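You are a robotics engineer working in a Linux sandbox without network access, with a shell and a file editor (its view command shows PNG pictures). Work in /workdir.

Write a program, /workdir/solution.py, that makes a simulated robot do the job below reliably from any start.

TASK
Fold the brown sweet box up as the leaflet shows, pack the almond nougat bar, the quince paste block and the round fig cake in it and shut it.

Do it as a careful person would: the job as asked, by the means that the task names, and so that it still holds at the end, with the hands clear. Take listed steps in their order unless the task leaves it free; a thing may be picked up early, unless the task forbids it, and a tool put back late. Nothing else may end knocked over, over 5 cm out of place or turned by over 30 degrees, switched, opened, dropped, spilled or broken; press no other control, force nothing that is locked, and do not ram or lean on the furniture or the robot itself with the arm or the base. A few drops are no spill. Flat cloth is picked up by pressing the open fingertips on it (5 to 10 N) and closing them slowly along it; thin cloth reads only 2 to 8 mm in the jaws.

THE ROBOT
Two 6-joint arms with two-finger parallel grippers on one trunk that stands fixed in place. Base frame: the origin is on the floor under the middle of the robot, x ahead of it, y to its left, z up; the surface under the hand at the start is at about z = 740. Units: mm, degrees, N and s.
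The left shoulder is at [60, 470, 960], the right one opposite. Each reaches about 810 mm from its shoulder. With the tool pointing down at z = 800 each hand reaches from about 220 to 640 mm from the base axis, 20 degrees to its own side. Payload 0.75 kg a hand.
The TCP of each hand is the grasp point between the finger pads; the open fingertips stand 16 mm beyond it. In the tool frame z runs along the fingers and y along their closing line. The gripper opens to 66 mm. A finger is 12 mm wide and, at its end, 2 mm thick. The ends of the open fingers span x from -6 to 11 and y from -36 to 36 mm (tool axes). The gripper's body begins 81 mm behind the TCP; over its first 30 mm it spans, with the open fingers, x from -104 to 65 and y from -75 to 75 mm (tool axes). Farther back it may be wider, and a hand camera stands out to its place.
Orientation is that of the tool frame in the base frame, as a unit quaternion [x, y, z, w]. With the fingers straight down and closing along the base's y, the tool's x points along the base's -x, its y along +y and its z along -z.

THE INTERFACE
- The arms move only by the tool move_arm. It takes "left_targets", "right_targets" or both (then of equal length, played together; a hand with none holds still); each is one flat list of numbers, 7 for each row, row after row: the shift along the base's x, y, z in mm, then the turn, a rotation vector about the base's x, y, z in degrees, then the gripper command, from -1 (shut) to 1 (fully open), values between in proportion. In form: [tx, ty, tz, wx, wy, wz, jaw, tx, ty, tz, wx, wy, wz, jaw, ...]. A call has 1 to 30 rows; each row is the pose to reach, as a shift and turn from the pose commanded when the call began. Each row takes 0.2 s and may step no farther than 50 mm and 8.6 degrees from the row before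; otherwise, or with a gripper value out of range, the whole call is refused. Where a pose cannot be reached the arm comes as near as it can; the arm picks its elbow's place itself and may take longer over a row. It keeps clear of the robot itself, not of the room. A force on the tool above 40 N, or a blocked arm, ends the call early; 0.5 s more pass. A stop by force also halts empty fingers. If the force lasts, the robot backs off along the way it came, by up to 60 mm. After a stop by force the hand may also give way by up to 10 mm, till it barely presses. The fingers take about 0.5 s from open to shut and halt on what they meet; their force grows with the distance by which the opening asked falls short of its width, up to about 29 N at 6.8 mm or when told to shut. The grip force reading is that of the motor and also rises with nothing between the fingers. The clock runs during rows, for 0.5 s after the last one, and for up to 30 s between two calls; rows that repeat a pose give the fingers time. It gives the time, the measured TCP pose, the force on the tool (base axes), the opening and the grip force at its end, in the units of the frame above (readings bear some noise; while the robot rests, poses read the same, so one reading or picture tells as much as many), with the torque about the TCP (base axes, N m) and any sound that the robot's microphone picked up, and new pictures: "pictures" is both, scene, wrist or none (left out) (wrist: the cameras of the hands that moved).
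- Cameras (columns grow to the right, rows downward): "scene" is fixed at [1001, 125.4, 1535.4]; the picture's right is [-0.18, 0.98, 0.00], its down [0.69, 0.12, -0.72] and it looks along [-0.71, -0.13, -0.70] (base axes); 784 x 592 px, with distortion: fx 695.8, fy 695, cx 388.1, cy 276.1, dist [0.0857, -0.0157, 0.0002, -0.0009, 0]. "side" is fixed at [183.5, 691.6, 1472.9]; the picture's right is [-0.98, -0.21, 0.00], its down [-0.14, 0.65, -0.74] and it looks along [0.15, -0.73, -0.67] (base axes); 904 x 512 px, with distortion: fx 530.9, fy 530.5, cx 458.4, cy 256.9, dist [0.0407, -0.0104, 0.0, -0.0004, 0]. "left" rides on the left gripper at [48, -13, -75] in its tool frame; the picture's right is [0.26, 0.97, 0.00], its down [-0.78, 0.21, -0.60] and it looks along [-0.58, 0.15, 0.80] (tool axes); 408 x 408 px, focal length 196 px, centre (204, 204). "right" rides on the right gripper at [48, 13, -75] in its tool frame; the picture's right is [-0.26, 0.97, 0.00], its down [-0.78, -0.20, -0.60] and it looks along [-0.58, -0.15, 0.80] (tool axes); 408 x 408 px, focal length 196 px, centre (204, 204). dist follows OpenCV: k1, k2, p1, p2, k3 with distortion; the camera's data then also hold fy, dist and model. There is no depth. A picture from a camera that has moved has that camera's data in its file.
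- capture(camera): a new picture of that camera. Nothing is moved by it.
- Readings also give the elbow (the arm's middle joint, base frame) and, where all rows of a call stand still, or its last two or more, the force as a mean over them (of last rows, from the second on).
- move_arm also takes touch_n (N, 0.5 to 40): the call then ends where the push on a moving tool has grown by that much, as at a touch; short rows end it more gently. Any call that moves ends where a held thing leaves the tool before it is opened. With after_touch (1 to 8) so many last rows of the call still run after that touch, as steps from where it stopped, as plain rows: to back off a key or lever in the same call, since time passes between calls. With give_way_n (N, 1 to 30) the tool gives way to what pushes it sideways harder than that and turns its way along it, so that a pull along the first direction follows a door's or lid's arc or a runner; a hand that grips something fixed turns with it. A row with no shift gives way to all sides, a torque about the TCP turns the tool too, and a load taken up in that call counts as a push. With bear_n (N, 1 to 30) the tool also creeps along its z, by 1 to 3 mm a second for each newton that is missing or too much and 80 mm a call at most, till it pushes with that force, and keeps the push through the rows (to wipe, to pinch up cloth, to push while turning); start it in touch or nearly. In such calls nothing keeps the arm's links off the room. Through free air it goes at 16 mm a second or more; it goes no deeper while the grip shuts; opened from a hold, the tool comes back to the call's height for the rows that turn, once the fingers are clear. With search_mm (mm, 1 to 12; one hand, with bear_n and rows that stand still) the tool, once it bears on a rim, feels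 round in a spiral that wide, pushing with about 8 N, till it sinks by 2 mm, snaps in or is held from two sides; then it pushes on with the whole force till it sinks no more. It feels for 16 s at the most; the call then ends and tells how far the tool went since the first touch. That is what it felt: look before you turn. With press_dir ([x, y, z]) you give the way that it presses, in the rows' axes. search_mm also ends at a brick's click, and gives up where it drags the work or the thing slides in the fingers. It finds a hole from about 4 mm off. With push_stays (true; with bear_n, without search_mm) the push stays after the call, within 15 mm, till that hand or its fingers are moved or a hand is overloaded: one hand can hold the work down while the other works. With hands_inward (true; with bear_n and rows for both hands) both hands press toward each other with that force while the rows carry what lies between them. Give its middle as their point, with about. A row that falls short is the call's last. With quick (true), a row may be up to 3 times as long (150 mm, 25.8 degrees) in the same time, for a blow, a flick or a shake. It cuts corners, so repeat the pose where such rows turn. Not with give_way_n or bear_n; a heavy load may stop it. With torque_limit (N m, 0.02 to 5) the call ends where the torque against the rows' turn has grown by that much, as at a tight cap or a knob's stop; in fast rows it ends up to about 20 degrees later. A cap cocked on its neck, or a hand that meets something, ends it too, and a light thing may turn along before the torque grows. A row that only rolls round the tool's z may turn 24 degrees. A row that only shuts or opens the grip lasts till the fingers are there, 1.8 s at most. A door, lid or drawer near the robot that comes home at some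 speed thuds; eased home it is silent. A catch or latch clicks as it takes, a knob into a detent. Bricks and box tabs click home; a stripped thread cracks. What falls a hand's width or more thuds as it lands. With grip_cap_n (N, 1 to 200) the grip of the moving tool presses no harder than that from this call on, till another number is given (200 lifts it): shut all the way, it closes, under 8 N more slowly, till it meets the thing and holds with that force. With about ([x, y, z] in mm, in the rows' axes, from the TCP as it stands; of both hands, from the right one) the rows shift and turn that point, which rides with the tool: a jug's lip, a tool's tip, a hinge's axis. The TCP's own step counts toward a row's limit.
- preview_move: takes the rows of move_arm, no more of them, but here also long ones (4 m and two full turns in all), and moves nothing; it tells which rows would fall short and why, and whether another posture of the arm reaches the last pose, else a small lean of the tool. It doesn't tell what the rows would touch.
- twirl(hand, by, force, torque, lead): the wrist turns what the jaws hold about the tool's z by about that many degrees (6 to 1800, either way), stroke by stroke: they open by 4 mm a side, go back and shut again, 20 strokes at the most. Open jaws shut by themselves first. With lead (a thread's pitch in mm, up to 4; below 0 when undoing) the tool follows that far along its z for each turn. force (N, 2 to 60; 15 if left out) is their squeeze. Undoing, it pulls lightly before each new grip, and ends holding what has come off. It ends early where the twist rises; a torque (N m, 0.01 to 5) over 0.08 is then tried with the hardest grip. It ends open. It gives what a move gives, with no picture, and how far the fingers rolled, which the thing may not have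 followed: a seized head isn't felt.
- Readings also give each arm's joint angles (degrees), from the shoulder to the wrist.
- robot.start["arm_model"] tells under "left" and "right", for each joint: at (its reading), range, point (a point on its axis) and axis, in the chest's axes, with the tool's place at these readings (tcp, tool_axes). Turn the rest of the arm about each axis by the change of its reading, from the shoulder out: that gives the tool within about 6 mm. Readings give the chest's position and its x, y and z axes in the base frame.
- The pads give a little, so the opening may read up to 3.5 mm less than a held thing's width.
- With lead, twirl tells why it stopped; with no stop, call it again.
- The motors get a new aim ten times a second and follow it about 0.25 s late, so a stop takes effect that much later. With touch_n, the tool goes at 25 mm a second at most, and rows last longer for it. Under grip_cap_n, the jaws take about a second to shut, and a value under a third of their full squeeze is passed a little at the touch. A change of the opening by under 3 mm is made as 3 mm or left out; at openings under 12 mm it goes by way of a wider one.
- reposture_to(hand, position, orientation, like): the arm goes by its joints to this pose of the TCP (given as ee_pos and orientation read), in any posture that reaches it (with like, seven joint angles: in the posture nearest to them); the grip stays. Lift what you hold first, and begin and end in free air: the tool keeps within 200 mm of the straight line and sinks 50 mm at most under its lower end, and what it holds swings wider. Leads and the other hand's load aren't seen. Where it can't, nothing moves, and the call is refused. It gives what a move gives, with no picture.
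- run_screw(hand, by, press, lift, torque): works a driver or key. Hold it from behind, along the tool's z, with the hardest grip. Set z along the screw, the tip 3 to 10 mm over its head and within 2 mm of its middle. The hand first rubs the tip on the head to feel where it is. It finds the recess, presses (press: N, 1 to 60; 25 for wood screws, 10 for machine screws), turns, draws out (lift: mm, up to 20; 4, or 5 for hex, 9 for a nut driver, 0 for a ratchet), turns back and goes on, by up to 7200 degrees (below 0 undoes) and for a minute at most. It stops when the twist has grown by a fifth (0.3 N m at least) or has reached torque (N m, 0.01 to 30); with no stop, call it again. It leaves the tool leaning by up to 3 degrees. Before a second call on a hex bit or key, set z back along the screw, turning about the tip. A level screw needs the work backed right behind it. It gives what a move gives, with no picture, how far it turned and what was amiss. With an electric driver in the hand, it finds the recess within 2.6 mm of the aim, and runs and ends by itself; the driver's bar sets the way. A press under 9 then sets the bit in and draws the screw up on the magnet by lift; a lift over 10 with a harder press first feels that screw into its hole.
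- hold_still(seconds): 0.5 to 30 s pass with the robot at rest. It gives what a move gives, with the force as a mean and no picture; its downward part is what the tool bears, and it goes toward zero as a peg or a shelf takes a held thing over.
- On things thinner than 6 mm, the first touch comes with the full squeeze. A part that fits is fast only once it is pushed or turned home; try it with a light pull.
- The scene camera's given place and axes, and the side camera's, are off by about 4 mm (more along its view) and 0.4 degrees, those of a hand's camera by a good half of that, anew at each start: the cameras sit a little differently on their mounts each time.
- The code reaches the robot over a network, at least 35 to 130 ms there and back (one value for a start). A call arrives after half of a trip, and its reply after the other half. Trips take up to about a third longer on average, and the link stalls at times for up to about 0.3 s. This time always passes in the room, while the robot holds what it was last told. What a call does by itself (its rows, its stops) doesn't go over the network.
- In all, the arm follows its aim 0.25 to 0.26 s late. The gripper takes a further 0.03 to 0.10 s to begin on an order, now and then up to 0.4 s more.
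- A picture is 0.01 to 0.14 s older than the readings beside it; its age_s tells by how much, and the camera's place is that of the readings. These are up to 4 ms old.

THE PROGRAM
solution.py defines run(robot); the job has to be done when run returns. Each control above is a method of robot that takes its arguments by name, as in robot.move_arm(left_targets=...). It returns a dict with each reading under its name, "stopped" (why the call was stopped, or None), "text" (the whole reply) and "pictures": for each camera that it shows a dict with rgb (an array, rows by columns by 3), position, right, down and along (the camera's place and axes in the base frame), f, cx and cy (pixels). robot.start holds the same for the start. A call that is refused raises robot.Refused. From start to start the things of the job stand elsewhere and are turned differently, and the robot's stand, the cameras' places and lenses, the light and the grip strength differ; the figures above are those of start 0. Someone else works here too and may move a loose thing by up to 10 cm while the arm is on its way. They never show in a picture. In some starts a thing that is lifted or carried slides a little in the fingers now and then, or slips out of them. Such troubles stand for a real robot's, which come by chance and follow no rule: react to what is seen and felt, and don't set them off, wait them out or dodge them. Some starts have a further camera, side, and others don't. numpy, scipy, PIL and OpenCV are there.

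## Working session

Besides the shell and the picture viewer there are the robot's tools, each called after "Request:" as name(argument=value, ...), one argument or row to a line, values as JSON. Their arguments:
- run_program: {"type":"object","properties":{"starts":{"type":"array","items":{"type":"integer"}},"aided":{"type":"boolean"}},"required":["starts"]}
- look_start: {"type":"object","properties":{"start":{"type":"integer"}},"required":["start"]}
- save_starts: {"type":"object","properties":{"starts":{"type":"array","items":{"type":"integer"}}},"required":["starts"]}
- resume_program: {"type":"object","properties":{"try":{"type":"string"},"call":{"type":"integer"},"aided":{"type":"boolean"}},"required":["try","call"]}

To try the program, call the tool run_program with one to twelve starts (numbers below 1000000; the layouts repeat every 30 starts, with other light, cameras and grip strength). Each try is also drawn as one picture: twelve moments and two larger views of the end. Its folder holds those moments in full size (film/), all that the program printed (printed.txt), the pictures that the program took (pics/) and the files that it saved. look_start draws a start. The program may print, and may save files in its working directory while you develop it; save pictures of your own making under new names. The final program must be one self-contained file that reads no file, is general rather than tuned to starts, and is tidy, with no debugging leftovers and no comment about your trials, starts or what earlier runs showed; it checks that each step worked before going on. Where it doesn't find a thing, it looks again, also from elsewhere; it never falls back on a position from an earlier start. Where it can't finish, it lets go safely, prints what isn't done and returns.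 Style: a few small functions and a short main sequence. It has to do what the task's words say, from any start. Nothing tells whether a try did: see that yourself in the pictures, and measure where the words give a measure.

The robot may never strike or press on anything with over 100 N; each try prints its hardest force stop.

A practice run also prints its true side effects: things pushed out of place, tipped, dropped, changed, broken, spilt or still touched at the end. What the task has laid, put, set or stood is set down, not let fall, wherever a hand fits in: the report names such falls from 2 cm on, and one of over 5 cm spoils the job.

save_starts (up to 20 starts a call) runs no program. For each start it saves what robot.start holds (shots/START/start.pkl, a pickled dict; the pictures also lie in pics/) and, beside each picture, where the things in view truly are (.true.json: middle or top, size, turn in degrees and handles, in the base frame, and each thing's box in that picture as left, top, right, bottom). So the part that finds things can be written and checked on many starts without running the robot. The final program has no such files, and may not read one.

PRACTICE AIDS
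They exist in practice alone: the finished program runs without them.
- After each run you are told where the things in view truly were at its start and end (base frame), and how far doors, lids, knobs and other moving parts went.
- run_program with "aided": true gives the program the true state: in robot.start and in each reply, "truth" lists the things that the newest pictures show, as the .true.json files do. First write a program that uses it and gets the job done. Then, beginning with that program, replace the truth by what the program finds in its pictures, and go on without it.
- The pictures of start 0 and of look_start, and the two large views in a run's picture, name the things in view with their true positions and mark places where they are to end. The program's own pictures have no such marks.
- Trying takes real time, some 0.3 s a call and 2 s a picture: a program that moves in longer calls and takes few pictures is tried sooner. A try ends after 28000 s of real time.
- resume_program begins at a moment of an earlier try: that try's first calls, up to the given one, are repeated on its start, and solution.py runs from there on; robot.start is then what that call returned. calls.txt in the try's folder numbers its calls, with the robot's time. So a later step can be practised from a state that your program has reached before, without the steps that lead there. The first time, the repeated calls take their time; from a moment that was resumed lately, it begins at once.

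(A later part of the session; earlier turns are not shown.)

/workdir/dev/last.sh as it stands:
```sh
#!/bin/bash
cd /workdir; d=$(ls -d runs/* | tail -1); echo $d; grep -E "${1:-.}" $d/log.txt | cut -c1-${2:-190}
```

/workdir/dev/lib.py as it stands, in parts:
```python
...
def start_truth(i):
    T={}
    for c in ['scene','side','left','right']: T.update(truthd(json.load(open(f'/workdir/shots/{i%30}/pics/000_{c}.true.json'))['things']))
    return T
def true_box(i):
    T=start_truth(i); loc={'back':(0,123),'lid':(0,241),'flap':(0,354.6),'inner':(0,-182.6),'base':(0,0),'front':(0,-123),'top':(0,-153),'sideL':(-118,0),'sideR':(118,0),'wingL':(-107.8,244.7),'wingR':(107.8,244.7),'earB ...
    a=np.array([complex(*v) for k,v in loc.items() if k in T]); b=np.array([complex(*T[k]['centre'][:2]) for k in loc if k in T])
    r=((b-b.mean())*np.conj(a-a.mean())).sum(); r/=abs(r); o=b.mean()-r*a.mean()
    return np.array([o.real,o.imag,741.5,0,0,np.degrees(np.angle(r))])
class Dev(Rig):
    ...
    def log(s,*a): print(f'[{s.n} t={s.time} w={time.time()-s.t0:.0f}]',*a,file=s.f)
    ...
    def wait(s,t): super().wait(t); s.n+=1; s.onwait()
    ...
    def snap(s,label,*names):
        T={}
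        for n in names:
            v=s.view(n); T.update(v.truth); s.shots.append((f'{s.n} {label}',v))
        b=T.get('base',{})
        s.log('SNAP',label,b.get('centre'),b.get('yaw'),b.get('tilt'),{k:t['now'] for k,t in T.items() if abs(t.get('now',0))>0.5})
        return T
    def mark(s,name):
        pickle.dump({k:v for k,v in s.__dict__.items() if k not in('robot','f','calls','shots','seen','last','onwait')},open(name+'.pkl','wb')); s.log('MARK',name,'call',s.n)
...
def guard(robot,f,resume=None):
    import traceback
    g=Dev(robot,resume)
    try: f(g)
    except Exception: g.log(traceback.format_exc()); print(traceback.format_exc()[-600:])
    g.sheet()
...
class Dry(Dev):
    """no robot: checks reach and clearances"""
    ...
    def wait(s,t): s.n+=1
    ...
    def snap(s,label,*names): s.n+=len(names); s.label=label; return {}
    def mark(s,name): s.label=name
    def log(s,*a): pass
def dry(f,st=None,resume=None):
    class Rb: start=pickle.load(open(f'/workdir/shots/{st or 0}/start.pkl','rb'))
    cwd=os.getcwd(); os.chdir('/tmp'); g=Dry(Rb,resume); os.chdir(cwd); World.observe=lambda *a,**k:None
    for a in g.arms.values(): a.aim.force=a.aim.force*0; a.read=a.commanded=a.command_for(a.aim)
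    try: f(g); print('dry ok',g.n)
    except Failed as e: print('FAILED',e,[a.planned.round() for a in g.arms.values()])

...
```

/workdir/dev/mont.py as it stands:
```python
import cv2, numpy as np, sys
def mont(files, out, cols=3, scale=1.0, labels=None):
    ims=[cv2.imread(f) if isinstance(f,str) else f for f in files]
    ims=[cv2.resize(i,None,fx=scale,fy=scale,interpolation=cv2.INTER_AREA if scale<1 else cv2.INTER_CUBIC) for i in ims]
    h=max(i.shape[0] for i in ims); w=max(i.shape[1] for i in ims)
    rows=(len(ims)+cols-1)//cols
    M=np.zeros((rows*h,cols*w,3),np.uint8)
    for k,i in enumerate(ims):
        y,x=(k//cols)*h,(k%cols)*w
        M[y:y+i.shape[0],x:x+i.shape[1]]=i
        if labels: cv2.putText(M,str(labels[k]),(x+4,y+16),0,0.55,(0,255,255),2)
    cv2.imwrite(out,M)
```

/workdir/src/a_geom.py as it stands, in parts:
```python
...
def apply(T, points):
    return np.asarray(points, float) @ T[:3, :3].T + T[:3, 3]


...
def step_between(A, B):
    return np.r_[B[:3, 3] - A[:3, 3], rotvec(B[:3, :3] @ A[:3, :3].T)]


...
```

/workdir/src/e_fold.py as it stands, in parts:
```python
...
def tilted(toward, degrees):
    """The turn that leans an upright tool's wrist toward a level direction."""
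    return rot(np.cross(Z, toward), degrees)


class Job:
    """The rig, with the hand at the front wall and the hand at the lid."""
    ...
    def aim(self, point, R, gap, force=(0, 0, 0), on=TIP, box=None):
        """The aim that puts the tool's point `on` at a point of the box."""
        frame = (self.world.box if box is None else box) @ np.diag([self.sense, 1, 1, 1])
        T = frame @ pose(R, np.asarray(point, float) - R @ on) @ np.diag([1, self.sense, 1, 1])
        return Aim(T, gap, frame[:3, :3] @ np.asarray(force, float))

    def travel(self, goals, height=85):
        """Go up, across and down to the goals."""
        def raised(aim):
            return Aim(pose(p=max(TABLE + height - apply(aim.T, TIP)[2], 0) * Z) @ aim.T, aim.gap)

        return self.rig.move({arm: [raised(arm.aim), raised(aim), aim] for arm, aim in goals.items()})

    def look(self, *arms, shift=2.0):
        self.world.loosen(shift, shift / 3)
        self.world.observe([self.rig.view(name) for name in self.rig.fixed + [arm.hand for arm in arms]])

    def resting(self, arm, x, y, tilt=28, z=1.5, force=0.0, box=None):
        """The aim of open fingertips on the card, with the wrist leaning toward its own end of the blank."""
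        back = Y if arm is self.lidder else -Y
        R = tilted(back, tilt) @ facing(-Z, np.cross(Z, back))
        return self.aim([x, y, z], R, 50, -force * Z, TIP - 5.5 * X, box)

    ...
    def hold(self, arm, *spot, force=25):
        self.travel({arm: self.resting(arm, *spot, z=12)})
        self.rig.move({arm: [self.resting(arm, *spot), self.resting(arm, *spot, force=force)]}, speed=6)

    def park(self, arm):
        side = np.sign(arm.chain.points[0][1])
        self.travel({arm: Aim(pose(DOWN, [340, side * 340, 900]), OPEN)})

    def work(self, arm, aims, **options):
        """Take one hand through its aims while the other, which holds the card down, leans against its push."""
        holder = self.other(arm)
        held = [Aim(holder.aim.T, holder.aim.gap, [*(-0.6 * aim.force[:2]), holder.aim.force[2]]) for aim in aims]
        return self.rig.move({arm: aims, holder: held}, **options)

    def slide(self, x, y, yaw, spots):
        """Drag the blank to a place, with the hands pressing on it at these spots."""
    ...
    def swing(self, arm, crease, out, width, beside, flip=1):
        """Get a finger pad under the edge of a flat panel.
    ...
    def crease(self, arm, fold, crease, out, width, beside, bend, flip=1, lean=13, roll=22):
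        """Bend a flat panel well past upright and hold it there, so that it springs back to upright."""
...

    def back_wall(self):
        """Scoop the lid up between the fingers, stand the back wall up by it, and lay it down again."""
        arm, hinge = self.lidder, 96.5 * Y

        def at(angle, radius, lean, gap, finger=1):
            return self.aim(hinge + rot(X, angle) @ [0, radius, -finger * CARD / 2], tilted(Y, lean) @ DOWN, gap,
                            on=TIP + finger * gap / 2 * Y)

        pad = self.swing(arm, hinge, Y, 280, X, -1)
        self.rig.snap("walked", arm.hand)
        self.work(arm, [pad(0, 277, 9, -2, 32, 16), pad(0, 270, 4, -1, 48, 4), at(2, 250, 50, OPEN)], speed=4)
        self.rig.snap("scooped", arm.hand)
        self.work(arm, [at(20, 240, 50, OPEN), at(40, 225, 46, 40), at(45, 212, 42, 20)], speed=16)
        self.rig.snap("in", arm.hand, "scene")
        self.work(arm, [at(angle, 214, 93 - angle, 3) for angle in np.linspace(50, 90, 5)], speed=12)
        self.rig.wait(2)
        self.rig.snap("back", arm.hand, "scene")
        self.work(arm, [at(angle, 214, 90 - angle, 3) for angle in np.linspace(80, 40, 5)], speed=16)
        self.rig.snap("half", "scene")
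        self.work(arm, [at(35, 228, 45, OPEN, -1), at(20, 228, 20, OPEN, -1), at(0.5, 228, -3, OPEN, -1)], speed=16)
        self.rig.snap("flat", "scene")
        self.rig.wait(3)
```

View /workdir/runs/030_start19/sheet.png

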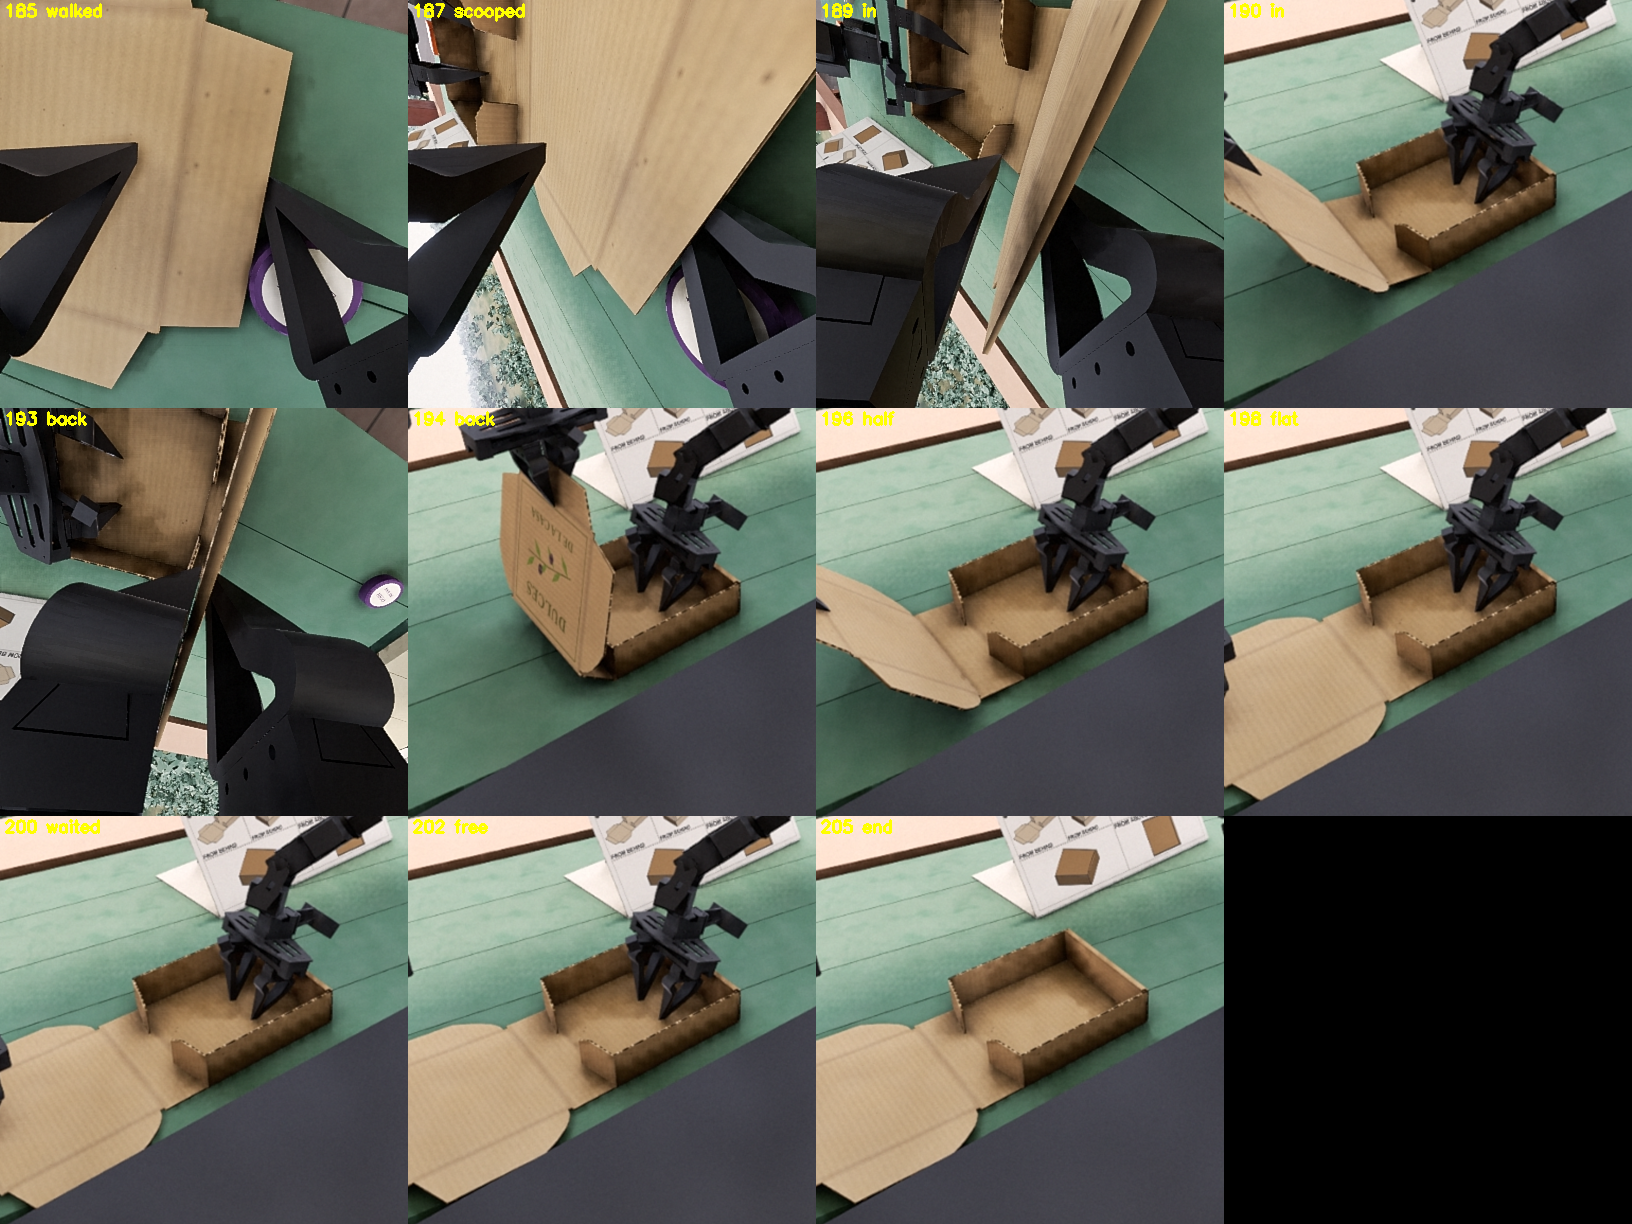

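```bash
cd /workdir
python - <<'E'
import re
s=open('src/e_fold.py').read()
i=s.index('    def back_wall(self):')
s=s[:i]+'''    def back_wall(self):
        """Scoop the lid up between the fingers, draw the back wall upright by it, and lay it down again."""
        arm, hinge = self.lidder, 96.5 * Y

        def at(angle, radius, lean, gap, pull=0, finger=1):
            return self.aim(hinge + rot(X, angle) @ [0, radius, -finger * CARD / 2], tilted(Y, lean) @ DOWN, gap,
                            rot(X, angle) @ (pull * Y), TIP + finger * gap / 2 * Y)

        pad = self.swing(arm, hinge, Y, 280, X, -1)
        self.work(arm, [pad(0, 277, 9, -2, 32, 16), pad(0, 270, 4, -1, 48, 4), at(2, 250, 50, OPEN)], speed=4)
        self.work(arm, [at(18, 240, 50, OPEN), at(30, 222, 50, 36), at(32, 205, 50, 16)], speed=16)
        self.work(arm, [at(32, 205, 50, 2)], rest=4)
        self.rig.snap("in", arm.hand, "scene")
        self.work(arm, [at(angle, 215, 93 - angle, 2, 9) for angle in np.linspace(40, 60, 3)], speed=12)
        self.rig.snap("60", "scene")
        self.work(arm, [at(angle, 216, 95 - angle, 2, 9) for angle in np.linspace(70, 100, 4)], speed=12)
        self.rig.wait(2)
        self.rig.snap("back", arm.hand, "scene")
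        self.work(arm, [at(angle, 216, 90 - angle, 2, 2) for angle in np.linspace(85, 40, 5)], speed=16)
        self.rig.snap("half", "scene")
        self.work(arm, [at(angle, 228, lean, OPEN, finger=-1) for angle, lean in ((35, 45), (20, 20), (0.5, -3))], speed=16)
        self.rig.snap("flat", "scene")
'''
open('src/e_fold.py','w').write(s)
E
cat > solution.py <<'E'
import sys; sys.path.insert(0,'/workdir/dev')
from lib import *
def main(g):
    j=Job(g); F,H=j.fronter,j.lidder
    free=lambda a: g.go(a,a.aim.T,rest=1)
    free(F); j.hold(F,0,20,25); j.look(H)
    j.back_wall(); free(F)
    j.travel({H:j.resting(H,0,250,10,z=60)}); g.snap('free','scene'); g.mark('back')
    j.slide(370,-150,0,{F:(0,-20,20),H:(0,250,10)}); g.mark('slid')
    j.hold(F,-20,185); g.snap('held','scene'); j.look(H)
    j.crease(H,'wingR',[87,280,0],X,44.5,Y,168,-1,25); j.look(H); free(F); g.mark('wingR')
    j.slide(430,-260,0,{F:(0,170),H:(0,330,20)})
    j.hold(F,20,190); j.look(H); g.mark('slid2')
    j.crease(H,'wingL',[-87,280,0],-X,44.5,Y,165,-1,22,18); j.look(H); g.mark('wingL')
    j.crease(H,'flap',[0,332.5,0],Y,44,-X,122,1,32,8); j.look(H); g.mark('flap')
    free(F); j.park(H); j.park(F); j.look(H,F,shift=10)
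    g.snap('end','scene','side'); g.mark('lid')
P='/workdir/runs/030_start19/held.pkl'
def run(robot): guard(robot,main,P)
if __name__=='__main__': Dry.verbose=1; dry(main,19,P)
E
python solution.py
```

```text
dry 190  l [ -3. 342.  13.] q [ 13.  37. 101.  16.  69.  -5.] {'lf:flap': -1}
dry 191  l [  3. 323.  41.] q [ -3.  29. 127.  70.  55. -62.] {'lf:flap': -3}
dry 210 back r [ -20. -184.   25.] q [ 33.  27. 115.  36.  33.  93.] {'lf:lid': 1, 'rf:top': -10, 'rf:inner': -10, 'rf:front': -11, 'rf:earFL': -8, 'rf:earFR': -7, 'lf:earBR': 1, 'lf:earBL': -11}
dry 215 slid r [-20. 196.  22.] q [ 54.  46.  79.  31.  37. 120.] {'hands': 1}
dry 216 slid r [-18. 199.  15.] q [ 54.  47.  78.  32.  36. 119.] {'hands': 2}
dry 221 held l [111. 282.  20.] q [ 39.  56.  54.  -0.  77. 116.] {'hands': 7}
dry 234 wingR r [76. 50. 33.] q [34. 39. 90. 40. 41. 94.] {'lf:lid': 1, 'rf:earBR': -9, 'lf:wingR': -10, 'rf:sideR': -10, 'rB:sideR': 5, 'rB:top': 3, 'rB:inner': 3, 'rB:front': 4}
dry 245 slid2 l [-93. 266.  17.] q [ 56.  37. 101.  38.  14. 101.] {'lq5': 11}
dry ok 274
```

```bash
cd /workdir && sed -i 's/    j.hold(F,-20,185); g.snap/    j.travel({H:j.resting(H,0,380,10,z=110)}); j.hold(F,-20,185); g.snap/' solution.py; python solution.py
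```

```text
dry 190  l [ -3. 342.  13.] q [ 13.  37. 101.  16.  69.  -5.] {'lf:flap': -1}
dry 191  l [  3. 323.  41.] q [ -3.  29. 127.  70.  55. -62.] {'lf:flap': -3}
dry 210 back r [ -20. -184.   25.] q [ 33.  27. 115.  36.  33.  93.] {'lf:lid': 1, 'rf:top': -10, 'rf:inner': -10, 'rf:front': -11, 'rf:earFL': -8, 'rf:earFR': -7, 'lf:earBR': 1, 'lf:earBL': -11}
dry 235 wingR r [76. 50. 33.] q [34. 39. 90. 40. 41. 94.] {'lf:lid': 1, 'rf:earBR': -9, 'lf:wingR': -10, 'rf:sideR': -10, 'rB:sideR': 5, 'rB:top': 3, 'rB:inner': 3, 'rB:front': 4}
dry 246 slid2 l [-93. 266.  17.] q [ 56.  37. 101.  38.  14. 101.] {'lq5': 11}
dry ok 275
```

Request:
resume_program(
  try="030_start19",
  call=182,
  aided=true,
)

```text
start 19: the program ran to its end; ended at 523 s after 93 calls; force stops 0; side effects: none; picture: runs/031_start19/film.png
truly, at the start (base frame, mm): brown sweet box middle [404.0, -196.0, 741.0], turned -3.0 degrees; almond nougat bar middle [308.0, -535.0, 750.0], turned -124.0 degrees; brown sweet box inside top [404.0, -194.0, 743.0], turned -3.0 degrees; quince paste block middle [447.0, -585.0, 751.0], turned -19.0 degrees; round fig cake middle [399.0, 275.0, 751.0], turned 48.0 degrees; brown sweet box left lid wing middle [307.0, 54.0, 741.0], turned to 0.0 degrees (shut 90.0, open 0.0); brown sweet box left back ear middle [292.0, -68.0, 741.0], turned to 0.0 degrees (shut 90.0, open 0.0); brown sweet box lid middle [415.0, 45.0, 741.0], turned to 0.0 degrees (shut 90.0, open 0.0); brown sweet box back wall middle [409.0, -72.0, 741.0], turned to -0.0 degrees (shut 90.0, open 0.0); brown sweet box left side middle [286.0, -190.0, 741.0], turned to 0.0 degrees (shut 90.0, open 0.0); brown sweet box lid flap middle [420.0, 159.0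, 741.0], turned to 0.0 degrees (shut 90.0, open 0.0); brown sweet box right lid wing middle [523.0, 44.0, 741.0], turned to 0.0 degrees (shut 90.0, open 0.0); brown sweet box right back ear middle [527.0, -79.0, 741.0], turned to 0.0 degrees (shut 90.0, open 0.0); brown sweet box inner wall middle [395.0, -378.0, 741.0], turned to -0.0 degrees (shut 90.0, open 0.0); brown sweet box wall top middle [396.0, -349.0, 741.0], turned to -0.0 degrees (shut 90.0, open 0.0); brown sweet box front wall middle [398.0, -319.0, 741.0], turned to -0.0 degrees (shut 90.0, open 0.0)
truly, at the end (base frame, mm): brown sweet box middle [410.0, -254.0, 742.0], turned -4.0 degrees; almond nougat bar middle [308.0, -535.0, 750.0], turned -124.0 degrees; brown sweet box inside top [410.0, -252.0, 743.0], turned -4.0 degrees; quince paste block middle [447.0, -585.0, 751.0], turned -19.0 degrees; round fig cake middle [393.0, 415.0, 751.0], turned 70.0 degrees; brown sweet box wall top middle [404.0, -347.0, 795.0], turned to 81.0 degrees (shut 90.0, open 0.0); brown sweet box inner wall middle [404.0, -343.0, 769.0], turned to 98.1 degrees (shut 90.0, open 0.0); brown sweet box front wall middle [404.0, -350.0, 768.0], turned to 89.5 degrees (shut 90.0, open 0.0); brown sweet box left side middle [319.0, -248.0, 768.0], turned to 90.0 degrees (shut 90.0, open 0.0); brown sweet box right side middle [501.0, -260.0, 768.0], turned to 90.2 degrees (shut 90.0, open 0.0); brown sweet box left back ear middle [354.0, -150.0, 768.0], turned to 76.4 degrees (shut 90.0, open 0.0); brown sweet box right back ear middle [479.0, -159.0, 768.0], turned to 77.6 degrees (shut 90.0, open 0.0); brown sweet box back wall middle [418.0, -131.0, 742.0], turned to -0.0 degrees (shut 90.0, open 0.0); brown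 sweet box lid flap middle [432.0, 87.0, 762.0], turned to 66.0 degrees (shut 90.0, open 0.0); brown sweet box left lid wing middle [339.0, -4.0, 762.0], turned to 90.8 degrees (shut 90.0, open 0.0); brown sweet box lid middle [426.0, -13.0, 741.0], turned to 0.0 degrees (shut 90.0, open 0.0)
truly, parts that move: brown sweet box left lid wing turns from 90 (shut) to 0 (open) degrees: 0 at the start, 0 to 158.1 on the way, 90.8 at the end; brown sweet box left back ear turns from 90 (shut) to 0 (open) degrees: 0 at the start, 0 to 76.5 on the way, 76.4 at the end; brown sweet box lid turns from 90 (shut) to 0 (open) degrees: 0 at the start, 0 to 0.5 on the way, 0 at the end; brown sweet box back wall turns from 90 (shut) to 0 (open) degrees: -0 at the start, -0.7 to -0 on the way, -0 at the end; brown sweet box left side turns from 90 (shut) to 0 (open) degrees: 0 at the start, 0 to 90.1 on the way, 90 at the end; brown sweet box lid flap turns from 90 (shut) to 0 (open) degrees: 0 at the start, 0 to 117.4 on the way, 66 at the end; brown sweet box right lid wing turns from 90 (shut) to 0 (open) degrees: 0 at the start, 0 to 153.8 on the way, 87.3 at the end; brown sweet box right back ear turns from 90 (shut) to 0 (open) degrees: 0 at the start, 0 to 77.8 on the way, 77.6 at the end
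```

```bash
cd /workdir && bash dev/last.sh "SNAP|LOOK|MARK|\[(19|20).*  l |Error|Fail|stop" 230 | sed "s/'//g; s/\.0,/,/g; s/\(earF.\|front\|inner\|side.\)\(: \|=\)[-0-9.\/?]*,\? \?//g"
```

```text
runs/031_start19
[188 t=372.5 w=10] LOOK box [388.4  -0.7   1.4] err [ 3.8 -0.3  0.1] top=85/80.9 earBR=75/77.5 earBL=71/76.3
[190 t=379.7 w=20]   l 19 tip [ -9.4 328.2  11.4] miss [ -0.9 -16.5   2.8] w 65.7 0.0 F [-4.2  1.6  7.2]  
[191 t=383.7 w=26]   l 17 tip [  3.6 326.   35.2] miss [3.6 0.8 2.7] w 65.7 0.1 F [3.6 1.2 2. ]  
[192 t=386.2 w=29]   l 9 tip [  0.1 266.3 113.6] miss [0.1 0.3 0.1] w 16.0 0.1 F [-2.9  0.5  1.1]  
[193 t=387.8 w=31]   l 5 tip [ -1.4 269.9 108.3] miss [-1.4 -0.6  0.1] w 1.5 0.0 F [ 0.9 -0.8  1.3]  
[195 t=387.8 w=33] SNAP in [385, 0, 741.0] 1.0 0 {earBL: 76.3, earBR: 77.5, top: 80.9}
[196 t=391.3 w=37]   l 13 tip [  5.1 206.6 195.1] miss [5.1 2.1 9.1] w 1.5 0.1 F [-1.   0.3 -1.6]  
[197 t=391.3 w=38] SNAP 60 [385, -1, 741.0] 1.0 0 {earBL: 76.3, earBR: 77.5, top: 80.9}
[198 t=395.3 w=43]   l 16 tip [ -0.3  54.5 223.5] miss [-0.3 -5.  10.6] w 1.5 0.1 F [-3.7  5.4 -1.8]  
[201 t=395.3 w=48] SNAP back [385, -1, 741.0] 1.0 0 {earBL: 76.3, earBR: 77.5, top: 80.9}
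[202 t=402.3 w=53]   l 17 tip [  3.  264.8 139.8] miss [3.  2.5 1.4] w 1.5 0.0 F [-0.3  0.1  1.9]  
[203 t=402.3 w=54] SNAP half [385, -1, 741.0] 1.0 0 {earBL: 76.3, earBR: 77.5, top: 80.9}
[204 t=405.9 w=59]   l 14 tip [  0.4 351.7   7.6] miss [ 0.4 -5.7  2.3] w 65.4 0.0 F [-4.8 -0.8  9.1]  
[205 t=405.9 w=60] SNAP flat [385, -1, 741.0] 1.0 0 {earBL: 76.3, earBR: 77.5, top: 80.9}
[207 t=412.7 w=67]   l 21 tip [  1.3 243.9  61.7] miss [ 1.3 -0.6  0.7] w 49.8 0.0 F [ 0.8 -0.6  2.1]  
[208 t=412.7 w=68] SNAP free [385, 0, 742.0] 1.0 0 {earBL: 76.3, earBR: 77.5, top: 80.9}
[208 t=412.7 w=68] MARK back call 208
[209 t=415.2 w=69]   l 9 tip [ -0.9 243.6  10.1] miss [-0.9 -1.  -2.8] w 49.8 0.0 F [0.8 0.7 1.5]  
[214 t=421.5 w=83] LOOK box [ 374.4 -142.5   -0. ] err [4.4 0.8 0.2] top=85/81.0 earBR=75/? earBL=72/76.1
[214 t=421.5 w=83] MARK slid call 214
[218 t=431.0 w=90] SNAP held [370, -143, 742.0] 0.0 0 {back: -0.7, earBL: 76.1, top: 81, }
[221 t=431.0 w=93] LOOK box [ 374.3 -142.4   -0. ] err [4.3 0.8 0.2] top=85/81.0 earBR=75/77.3 earBL=72/76.1
[225 t=442.1 w=110] SNAP raised [377, -140, 742.0] 2.0 0 {wingR: 46.2, earBL: 76.1, earBR: 77.3, top: 81.0}
[228 t=445.7 w=120] SNAP bent [377, -140, 742.0] 2.0 0 {wingR: 153.8, earBL: 76.1, earBR: 77.3, top: 81.0}
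[232 t=452.0 w=126] LOOK box [ 380.4 -139.     2.5] err [ 3.7  0.4 -0. ] top=85/81.0 earBR=75/77.3 wingR=90/87.4 earBL=72/76.1
[233 t=454.5 w=129] MARK wingR call 233
[239 t=463.0 w=143] LOOK box [ 414.9 -253.6   -3. ] err [4.6 0.9 0.2] top=85/81.0 earBR=75/77.8 wingR=90/87.3 earBL=73/76.5
[244 t=468.3 w=150] LOOK box [ 415.2 -253.2   -3.1] err [4.4 0.8 0.2] top=85/81.0 earBR=75/77.7 wingR=90/87.3 earBL=72/76.4
[244 t=468.3 w=150] MARK slid2 call 244
[248 t=479.4 w=166] SNAP raised [410, -254, 742.0] -4.0 0 {wingL: 49.1, wingR: 87.3, earBR: 77.7, earBL: 76.4, top: 81.0}
[251 t=482.9 w=176] SNAP bent [410, -254, 742.0] -4.0 0 {wingL: 158.1, wingR: 87.3, earBR: 77.7, earBL: 76.4, top: 81.0}
[255 t=489.4 w=183] LOOK box [ 414.5 -252.9   -3.3] err [4.5 0.8 0.3] top=85/81.0 earBR=75/77.7 wingR=90/87.3 earBL=72/76.4 wingL=95/90.8
[255 t=489.4 w=183] MARK wingL call 255
[259 t=502.8 w=202] SNAP raised [410, -254, 742.0] -4.0 0 {flap: 58.2, wingR: 87.3, earBR: 77.7, earBL: 76.4, wingL: 90.8, top: 81.0}
[262 t=505.1 w=210] SNAP bent [410, -254, 742.0] -4.0 0 {flap: 117.4, wingR: 87.3, earBR: 77.7, wingL: 90.8, earBL: 76.4, top: 81.0}
[266 t=510.6 w=215] LOOK box [ 414.5 -253.6   -3.5] err [4.7 0.2 0.2] top=85/81.0 flap=67/66.0 earBR=75/77.6 wingR=90/87.3 earBL=72/76.4 wingL=94/90.8
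[266 t=510.6 w=215] MARK flap call 266
[273 t=521.8 w=226] LOOK box [ 414.4 -253.3   -3.6] err [4.3 0.5 0.1] top=85/81.0 flap=67/66.0 earBR=75/77.6 wingR=90/? earBL=73/76.4 wingL=93/90.8
[275 t=521.8 w=228] SNAP end [410, -254, 742.0] -4.0 0 {top: 81, earBL: 76.4, earBR: 77.6, flap: 66, wingL: 90.8}
[275 t=521.8 w=228] MARK lid call 275
```

```bash
cd /workdir
cat > solution.py <<'E'
import sys; sys.path.insert(0,'/workdir/dev')
from lib import *
def main(g):
    j=Job(g); F,H=j.fronter,j.lidder
    def rep(l):
        T=inv(g.world.box)@H.true; A=inv(g.world.box)@H.aim.T
        g.log('RES',l,'D',apply(T,[-4,33,16]),'U',apply(T,[8,33,16]),'aimD',apply(A,[-4,33,16]),'rot',step_between(A,T)[3:],'F',H.force,H.width)
    for down,N,lean,yaw in((3,13,7,12),(6,13,7,12),(6,10,12,12),(3,13,7,12),(8,14,12,12),(6,13,18,12)):
        at=j.pad(96.5*Y,Y,X,-1); w=280
        j.travel({H:at(0,w+9,0,0,lean,-3,yaw,12)},40); g.log('RES ----',down,N,lean,yaw)
        j.work(H,[at(0,w+9,0,0,lean,-3,yaw,.6),at(0,w+8,0,-down,lean,-3,yaw,.6)],speed=4); rep('table')
        j.work(H,[at(0,w+2,down+1,-down,lean,-3,yaw,.6),at(0,w+1,N,-down,lean,-3,yaw,.6)],speed=4); rep('edge ')
        j.work(H,[at(0,w+1.5,N,-down,lean,12,yaw)],speed=4); rep('half ')
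        j.work(H,[at(0,w+2,N,-down,lean,28,yaw)],speed=4); rep('roll ')
        j.work(H,[at(0,w-1,N,-down,lean+6,28,-6)],speed=4); rep('twist'); g.snap('walk','left')
        j.work(H,[at(0,w+6,-2,0,lean+6,28,-6,2),at(0,w+12,0,0,lean+6,28,-6,12)],speed=6)
P='/workdir/runs/030_start19/held.pkl'
def run(robot): guard(robot,main,P)
if __name__=='__main__': Dry.verbose=0; dry(main,19,P)
E
python solution.py
```

```text
dry ok 230
```

Request:
resume_program(
  try="030_start19",
  call=182,
  aided=true,
)

```text
start 19: the program ran to its end; ended at 436 s after 48 calls; force stops 0; side effects: sweet box is still touched; picture: runs/032_start19/film.png
truly, at the start (base frame, mm): brown sweet box middle [404.0, -196.0, 741.0], turned -3.0 degrees; almond nougat bar middle [308.0, -535.0, 750.0], turned -124.0 degrees; brown sweet box inside top [404.0, -194.0, 743.0], turned -3.0 degrees; quince paste block middle [447.0, -585.0, 751.0], turned -19.0 degrees; round fig cake middle [399.0, 275.0, 751.0], turned 48.0 degrees; brown sweet box left lid wing middle [307.0, 54.0, 741.0], turned to 0.0 degrees (shut 90.0, open 0.0); brown sweet box left back ear middle [292.0, -68.0, 741.0], turned to 0.0 degrees (shut 90.0, open 0.0); brown sweet box lid middle [415.0, 45.0, 741.0], turned to 0.0 degrees (shut 90.0, open 0.0); brown sweet box back wall middle [409.0, -72.0, 741.0], turned to -0.0 degrees (shut 90.0, open 0.0); brown sweet box left side middle [286.0, -190.0, 741.0], turned to 0.0 degrees (shut 90.0, open 0.0); brown sweet box lid flap middle [420.0, 159.0, 741.0], turned to 0.0 degrees (shut 90.0, open 0.0); brown sweet box right lid wing middle [523.0, 44.0, 741.0], turned to 0.0 degrees (shut 90.0, open 0.0); brown sweet box right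 back ear middle [527.0, -79.0, 741.0], turned to 0.0 degrees (shut 90.0, open 0.0); brown sweet box inner wall middle [395.0, -378.0, 741.0], turned to -0.0 degrees (shut 90.0, open 0.0); brown sweet box wall top middle [396.0, -349.0, 741.0], turned to -0.0 degrees (shut 90.0, open 0.0); brown sweet box front wall middle [398.0, -319.0, 741.0], turned to -0.0 degrees (shut 90.0, open 0.0)
truly, at the end (base frame, mm): brown sweet box middle [385.0, -1.0, 741.0], turned 1.0 degrees; almond nougat bar middle [308.0, -535.0, 750.0], turned -124.0 degrees; brown sweet box inside top [385.0, 1.0, 743.0], turned 1.0 degrees; quince paste block middle [447.0, -585.0, 751.0], turned -19.0 degrees; round fig cake middle [434.0, 404.0, 751.0], turned 46.0 degrees; brown sweet box lid flap middle [380.0, 354.0, 742.0], turned to 0.1 degrees (shut 90.0, open 0.0); brown sweet box inner wall middle [386.0, -91.0, 769.0], turned to 98.2 degrees (shut 90.0, open 0.0); brown sweet box front wall middle [386.0, -98.0, 768.0], turned to 89.5 degrees (shut 90.0, open 0.0); brown sweet box wall top middle [386.0, -94.0, 795.0], turned to 80.9 degrees (shut 90.0, open 0.0); brown sweet box left side middle [293.0, -2.0, 768.0], turned to 89.9 degrees (shut 90.0, open 0.0); brown sweet box right side middle [476.0, 0.0, 768.0], turned to 90.3 degrees (shut 90.0, open 0.0); brown sweet box lid middle [382.0, 240.0, 742.0], turned to -0.0 degrees (shut 90.0, open 0.0); brown sweet box left back ear middle [321.0, 98.0, 768.0], turned to 76.2 degrees (shut 90.0, open 0.0); brown sweet box right back ear middle [446.0, 100.0, 768.0], turned to 77.5 degrees (shut 90.0, open 0.0); brown sweet box back wall middle [383.0, 122.0, 742.0], turned to 0.0 degrees (shut 90.0, open 0.0); brown sweet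 box left lid wing middle [274.0, 242.0, 742.0], turned to 0.1 degrees (shut 90.0, open 0.0)
truly, parts that move: brown sweet box left lid wing turns from 90 (shut) to 0 (open) degrees: 0 at the start, 0 to 0.1 on the way, 0.1 at the end; brown sweet box left back ear turns from 90 (shut) to 0 (open) degrees: 0 at the start, 0 to 76.3 on the way, 76.2 at the end; brown sweet box lid turns from 90 (shut) to 0 (open) degrees: 0 at the start, 0 to 2 on the way, -0 at the end; brown sweet box back wall turns from 90 (shut) to 0 (open) degrees: -0 at the start, -0 to 0.7 on the way, 0 at the end; brown sweet box left side turns from 90 (shut) to 0 (open) degrees: 0 at the start, 0 to 89.9 on the way, 89.9 at the end; brown sweet box lid flap turns from 90 (shut) to 0 (open) degrees: 0 at the start, 0 to 0.7 on the way, 0.1 at the end; brown sweet box right lid wing turns from 90 (shut) to 0 (open) degrees: 0 at the start, 0 to 0.1 on the way, 0.1 at the end; brown sweet box right back ear turns from 90 (shut) to 0 (open) degrees: 0 at the start, 0 to 77.5 on the way, 77.5 at the end
```

```bash
cd /workdir && bash dev/last.sh "SNAP|RES|Error|Fail|stop" 230 | sed "s/'//g; s/\.0,/,/g; s/\(ear..\|top\|front\|inner\|side.\)\(: \|=\)[-0-9.\/?]*,\? \?//g; s/^\[[^]]*\] //"
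```

```text
runs/032_start19
RES ---- 3 13 7 12
RES table D [ -0.7 385.7  -1. ] U [-12.4 383.1  -1.6] aimD [  0.5 384.6  -0.9] rot [0.  0.2 0.5] F [-1.4  0.4  9.3] 66.1
RES edge  D [  0.5 379.7  -0.9] U [-11.2 377.1  -1.5] aimD [  0.5 377.6  -0.9] rot [0.4 0.2 0. ] F [-6.  15.6 11.1] 66.1
RES half  D [  0.5 378.6  -0.9] U [-11.1 376.5   1.5] aimD [  0.5 378.1  -1.6] rot [-0.1 -0.2 -0.3] F [-5.9 11.   8.6] 66.1
RES roll  D [ -0.8 377.7   2.2] U [-11.3 376.    7.7] aimD [  0.4 378.6  -1.7] rot [ 0.4 -0.1  0.2] F [-6.8  9.7 13.5] 66.1
RES twist D [ -1.  374.9   2.7] U [-11.4 376.8   8.4] aimD [  0.4 375.4  -1.7] rot [0.4 0.8 1.9] F [-9.2 10.6 16.4] 66.1
SNAP walk [384, -1, 741.0] 1.0 0 {lid: 2, back: 0.7}
RES ---- 6 13 7 12
RES table D [ -1.  384.5  -0.7] U [-12.7 381.9  -1.4] aimD [  0.5 384.6  -0.9] rot [-0.  -0.1  0. ] F [-0.7  1.2  9.4] 65.7
RES edge  D [ -0.4 382.8  -1.5] U [-12.1 380.1  -2. ] aimD [  0.5 377.6  -0.9] rot [0.2 0.7 0.3] F [-7.2 13.5 17.9] 66.1
RES half  D [  0.2 379.   -2. ] U [-11.3 376.8   0.4] aimD [  0.5 378.1  -1.6] rot [ 0.2 -0.4 -0.1] F [-4.2 10.5  7.3] 66.1
RES roll  D [  0.1 378.   -2.1] U [-10.4 376.4   3.5] aimD [  0.4 378.6  -1.7] rot [ 0.1 -0.1  0.2] F [-4.4  9.3  7.4] 66.1
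RES twist D [ -0.1 375.1  -2.1] U [-10.5 377.3   3.4] aimD [  0.4 375.4  -1.7] rot [-0.1  0.1  1.2] F [-4.7  9.5  4.6] 66.1
SNAP walk [384, -1, 741.0] 1.0 0 {lid: 1.1, }
RES ---- 6 10 12 12
RES table D [  0.7 385.6  -0.6] U [-11.  382.9  -1.2] aimD [  0.5 384.6  -0.9] rot [ 0.1 -0.1  0.1] F [-0.1  3.1 12. ] 65.7
RES edge  D [  0.7 381.1  -0.8] U [-11.  378.3  -1.5] aimD [  0.5 377.6  -0.9] rot [0.3 0.1 0.5] F [-4.5 10.7 10.8] 66.1
RES half  D [  0.9 379.   -1.5] U [-10.7 377.    0.9] aimD [  0.5 378.1  -1.6] rot [ 0.1 -0.3 -0.1] F [-2.2  8.6  5.8] 66.1
RES roll  D [  0.4 377.8  -2.1] U [-10.2 376.7   3.4] aimD [  0.4 378.5  -1.7] rot [ 0.1 -0.  -0. ] F [-4.3  7.2  4.8] 66.1
RES twist D [  0.6 374.6  -1.4] U [ -9.8 377.3   4. ] aimD [  0.4 375.4  -1.7] rot [0.  0.2 0.9] F [-5.2  7.3  7.3] 66.1
SNAP walk [384, -1, 741.0] 1.0 0 {lid: 1, }
RES ---- 3 13 7 12
RES table D [  0.2 385.   -0.8] U [-11.5 382.4  -1.5] aimD [  0.5 384.6  -0.9] rot [-0.  -0.2  0.2] F [0.2 1.1 5.2] 65.7
RES edge  D [  0.3 379.6  -1. ] U [-11.4 377.   -1.6] aimD [  0.5 377.6  -0.9] rot [0.3 0.2 0. ] F [-5.5 14.   6.3] 66.1
RES half  D [  0.6 378.9  -2. ] U [-10.9 376.8   0.3] aimD [  0.5 378.1  -1.6] rot [ 0.  -0.4 -0.3] F [-3.4  9.8  3.9] 66.1
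RES roll  D [ -0.  378.1  -2.4] U [-10.5 376.6   3.2] aimD [  0.4 378.6  -1.7] rot [-0.1 -0.  -0.1] F [-5.9  9.   3. ] 66.1
RES twist D [ -0.  375.1  -2. ] U [-10.4 377.3   3.5] aimD [  0.4 375.4  -1.7] rot [0.1 0.3 0.9] F [-5.6  9.9  5.8] 66.1
SNAP walk [385, -1, 741.0] 1.0 0 {lid: 1.1, }
RES ---- 8 14 12 12
RES table D [ -0.5 384.2  -0.7] U [-12.2 381.6  -1.3] aimD [  0.5 384.6  -0.9] rot [ 0.1 -0.  -0.1] F [-0.2  1.3 11.1] 65.7
RES edge  D [  0.1 380.   -0.7] U [-11.6 377.3  -1.3] aimD [  0.5 377.6  -0.9] rot [0.3 0.3 0.1] F [-5.9 14.4 11.3] 66.1
RES half  D [  0.6 378.9  -1.8] U [-11.  377.    0.7] aimD [  0.5 378.1  -1.6] rot [ 0.1 -0.   0.2] F [-3.9 11.  10.4] 66.1
RES roll  D [  0.4 377.7  -2.2] U [-10.3 376.7   3.3] aimD [  0.4 378.5  -1.7] rot [ 0.1 -0.1  0.1] F [-4.9 10.7  9.5] 66.1
RES twist D [  0.4 374.8  -1.8] U [-10.  377.4   3.6] aimD [  0.4 375.4  -1.7] rot [0.2 0.1 1.2] F [-4.1 10.1  9.1] 66.1
SNAP walk [385, -1, 741.0] 1.0 0 {lid: 1, }
RES ---- 6 13 18 12
RES table D [ -2.8 385.6  -0.7] U [-14.5 382.9  -1.3] aimD [  0.5 384.6  -0.9] rot [-0.   0.1  0. ] F [-4.8  4.  15.7] 65.7
RES edge  D [ -1.4 380.6  -0.7] U [-13.  377.8  -1.2] aimD [  0.5 377.6  -0.9] rot [0.1 0.5 0.2] F [-6.5 13.8 13.1] 66.1
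RES half  D [ -1.1 378.7  -1.3] U [-12.7 377.    1. ] aimD [  0.5 378.1  -1.6] rot [-0.  -0.1 -0.1] F [-4.4 10.2  7.4] 66.1
RES roll  D [ -1.2 377.6  -1.7] U [-11.9 377.1   3.7] aimD [  0.4 378.5  -1.7] rot [-0.  -0.1  0.4] F [-4.3  8.6  9.1] 66.1
RES twist D [ -1.6 374.5  -1.2] U [-11.9 377.5   4.1] aimD [  0.4 375.4  -1.7] rot [0.5 0.6 1.7] F [-6.9  9.5  9.8] 66.1
SNAP walk [385, -1, 741.0] 1.0 0 {lid: 1.1, }
```

```bash
cd /workdir
python - <<'E'
import sys; sys.path.insert(0,'dev')
from lib import *
ims=[];lab=[]
for i in range(30):
    s=pickle.load(open(f'shots/{i}/start.pkl','rb')); p=s['pictures']['scene']
    ims.append(cv2.resize(p['rgb'][:,:,::-1],(330,240),interpolation=cv2.INTER_AREA)); lab.append(f"{i} {'S' if 'side' in s['pictures'] else ''}")
    T=start_truth(i)
    print(i,p['rgb'].shape[:2],np.round(p['position']),true_box(i)[[0,1,5]].round(),[(T[k]['centre'][:2],T[k]['yaw']) if k in T else None for k in('almond nougat bar','quince paste block','round fig cake')])
mont(ims,'m1.png',6,1,lab)
print([ (k,v) for k,v in T.items() if k not in NAMES])
E
```

```text
0 (592, 784) [1001.  125. 1535.] [370. -94.  21.] [([261.0, -377.0], -141.0), ([409.0, -382.0], -111.0), ([471.0, 348.0], 112.0)]
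1 (592, 784) [1098. -215. 1975.] [349. -60.  33.] [([299.0, -426.0], -89.0), ([528.0, -368.0], -9.0), ([339.0, 373.0], -82.0)]
2 (592, 784) [ 332.  808. 1533.] [344. -84.  18.] [([308.0, -445.0], -64.0), ([460.0, -530.0], -109.0), ([426.0, 467.0], 80.0)]
3 (592, 784) [ 318.  806. 1443.] [395. -99.  28.] [([228.0, -322.0], 173.0), ([313.0, -458.0], 77.0), ([386.0, 429.0], -74.0)]
4 (592, 784) [-213.  849. 1666.] [ 376. -193.   -6.] [([474.0, -477.0], 130.0), ([321.0, -458.0], 140.0), ([378.0, 326.0], 179.0)]
5 (592, 784) [ 993.  296. 1512.] [413. -74.  30.] [([388.0, -320.0], 37.0), ([673.0, -253.0], 159.0), ([394.0, 382.0], 34.0)]
6 (592, 784) [ 110.  845. 1410.] [371.   5.  18.] [([253.0, -414.0], -140.0), ([533.0, -410.0], 126.0), ([490.0, 460.0], -57.0)]
7 (592, 784) [1093.  -55. 1626.] [ 342. -158.    9.] [([503.0, -428.0], 130.0), ([390.0, -574.0], -63.0), ([659.0, 297.0], 19.0)]
8 (592, 784) [-470.  637. 2174.] [ 446. -137.   31.] [([509.0, -474.0], -123.0), ([764.0, -363.0], -128.0), ([430.0, 379.0], -171.0)]
9 (592, 784) [ 775. -630. 1574.] [445.  35. 155.] [([319.0, -450.0], 106.0), ([468.0, -480.0], -117.0), ([516.0, 361.0], -169.0)]
10 (592, 784) [ 148.  964. 1598.] [ 466. -164.    3.] [([516.0, -417.0], -2.0), ([451.0, -516.0], 177.0), ([618.0, 276.0], 117.0)]
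11 (592, 784) [ 355. -747. 1404.] [433. -39.  29.] [([421.0, -295.0], 148.0), ([658.0, -247.0], 0.0), ([476.0, 491.0], -137.0)]
12 (592, 784) [-267.  802. 1734.] [450. -44.   4.] [([362.0, -454.0], 88.0), ([580.0, -291.0], 45.0), ([349.0, 408.0], 70.0)]
13 (592, 784) [ 180.  664. 1547.] [ 416. -107.    4.] [([281.0, -367.0], 142.0), ([426.0, -416.0], 15.0), ([516.0, 389.0], -10.0)]
14 (592, 784) [-155. -548. 1927.] [473. -37.   5.] [([507.0, -387.0], 5.0), ([490.0, -277.0], 175.0), ([459.0, 424.0], -123.0)]
15 (592, 784) [-320. -640. 1418.] [432. -50.  25.] [([422.0, -521.0], 8.0), ([643.0, -291.0], 7.0), ([301.0, 453.0], 123.0)]
16 (592, 784) [ 879. -576. 1507.] [ 312. -122.   17.] [([267.0, -412.0], 131.0), ([306.0, -543.0], -88.0), ([437.0, 283.0], 31.0)]
17 (592, 784) [-457.  695. 2142.] [ 440. -121.   -9.] [([538.0, -438.0], 111.0), ([650.0, -253.0], 44.0), ([446.0, 367.0], 61.0)]
18 (592, 784) [ 316.  636. 1605.] [427. -81.   3.] [([337.0, -318.0], 160.0), ([574.0, -384.0], 12.0), ([483.0, 401.0], 89.0)]
19 (592, 784) [-281.  366. 1389.] [ 404. -196.   -3.] [([308.0, -535.0], -124.0), ([447.0, -585.0], -19.0), ([399.0, 275.0], 48.0)]
20 (592, 784) [ 223. -799. 1430.] [409. -35.  10.] [([432.0, -392.0], -83.0), ([612.0, -188.0], -129.0), ([505.0, 531.0], 71.0)]
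21 (592, 784) [ 341. -669. 1537.] [418.  -1.  -4.] [([517.0, -385.0], -14.0), ([371.0, -318.0], 105.0), ([506.0, 466.0], -151.0)]
22 (592, 784) [ 288.  541. 1659.] [434. -90. -10.] [([310.0, -455.0], 158.0), ([544.0, -479.0], 46.0), ([650.0, 310.0], -161.0)]
23 (592, 784) [ 155. -770. 1445.] [438. -31.  22.] [([489.0, -357.0], 108.0), ([618.0, -396.0], -47.0), ([546.0, 406.0], -28.0)]
24 (592, 784) [ -39.  411. 1653.] [ 420. -120.   16.] [([293.0, -434.0], -43.0), ([531.0, -468.0], -63.0), ([497.0, 317.0], -134.0)]
25 (592, 784) [-309.  538. 1945.] [428. -77.  43.] [([350.0, -329.0], -170.0), ([608.0, -306.0], 27.0), ([484.0, 477.0], 124.0)]
26 (592, 784) [ 300. 1082. 1625.] [438. -43.  -5.] [([271.0, -452.0], -89.0), ([284.0, -319.0], -121.0), ([538.0, 402.0], -118.0)]
27 (592, 784) [ 836.  342. 1640.] [388. -78.   5.] [([407.0, -415.0], -141.0), ([594.0, -286.0], 46.0), ([318.0, 377.0], -48.0)]
28 (592, 784) [ 353. -818. 1397.] [452. -27.   5.] [([391.0, -394.0], 144.0), ([564.0, -326.0], 147.0), ([292.0, 396.0], -116.0)]
29 (592, 784) [ 210. -713. 1419.] [391. -95.  30.] [([660.0, -283.0], 93.0), ([381.0, -340.0], 142.0), ([481.0, 398.0], -17.0)]
[('almond nougat bar', {'name': 'almond nougat bar', 'centre': [660.0, -283.0, 750.0], 'size': [115.0, 42.0, 20.0], 'yaw': 93.0, 'tilt': 0, 'foot_top_z': [740.0, 760.0], 'box': [192, 225, 243, 250]}), ('brown sweet box inside', {'name': 'brown sweet box inside', 'top': [390.0, -93.0, 743.0], 'size': [156.0, 156.0], 'yaw': 30.0}), ('quince paste block', {'name': 'quince paste block', 'centre': [381.0, -340.0, 751.0], 'size': [75.0, 48.0, 22.0], 'yaw': 142.0, 'tilt': 0, 'foot_top_z': [740.0, 762.0], 'box': [126, 102, 166, 158]}), ('round fig cake', {'name': 'round fig cake', 'centre': [481.0, 398.0, 751.0], 'size': [54.0, 54.0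, 22.0], 'yaw': -17.0, 'tilt': 0, 'foot_top_z': [740.0, 762.0]})]
```

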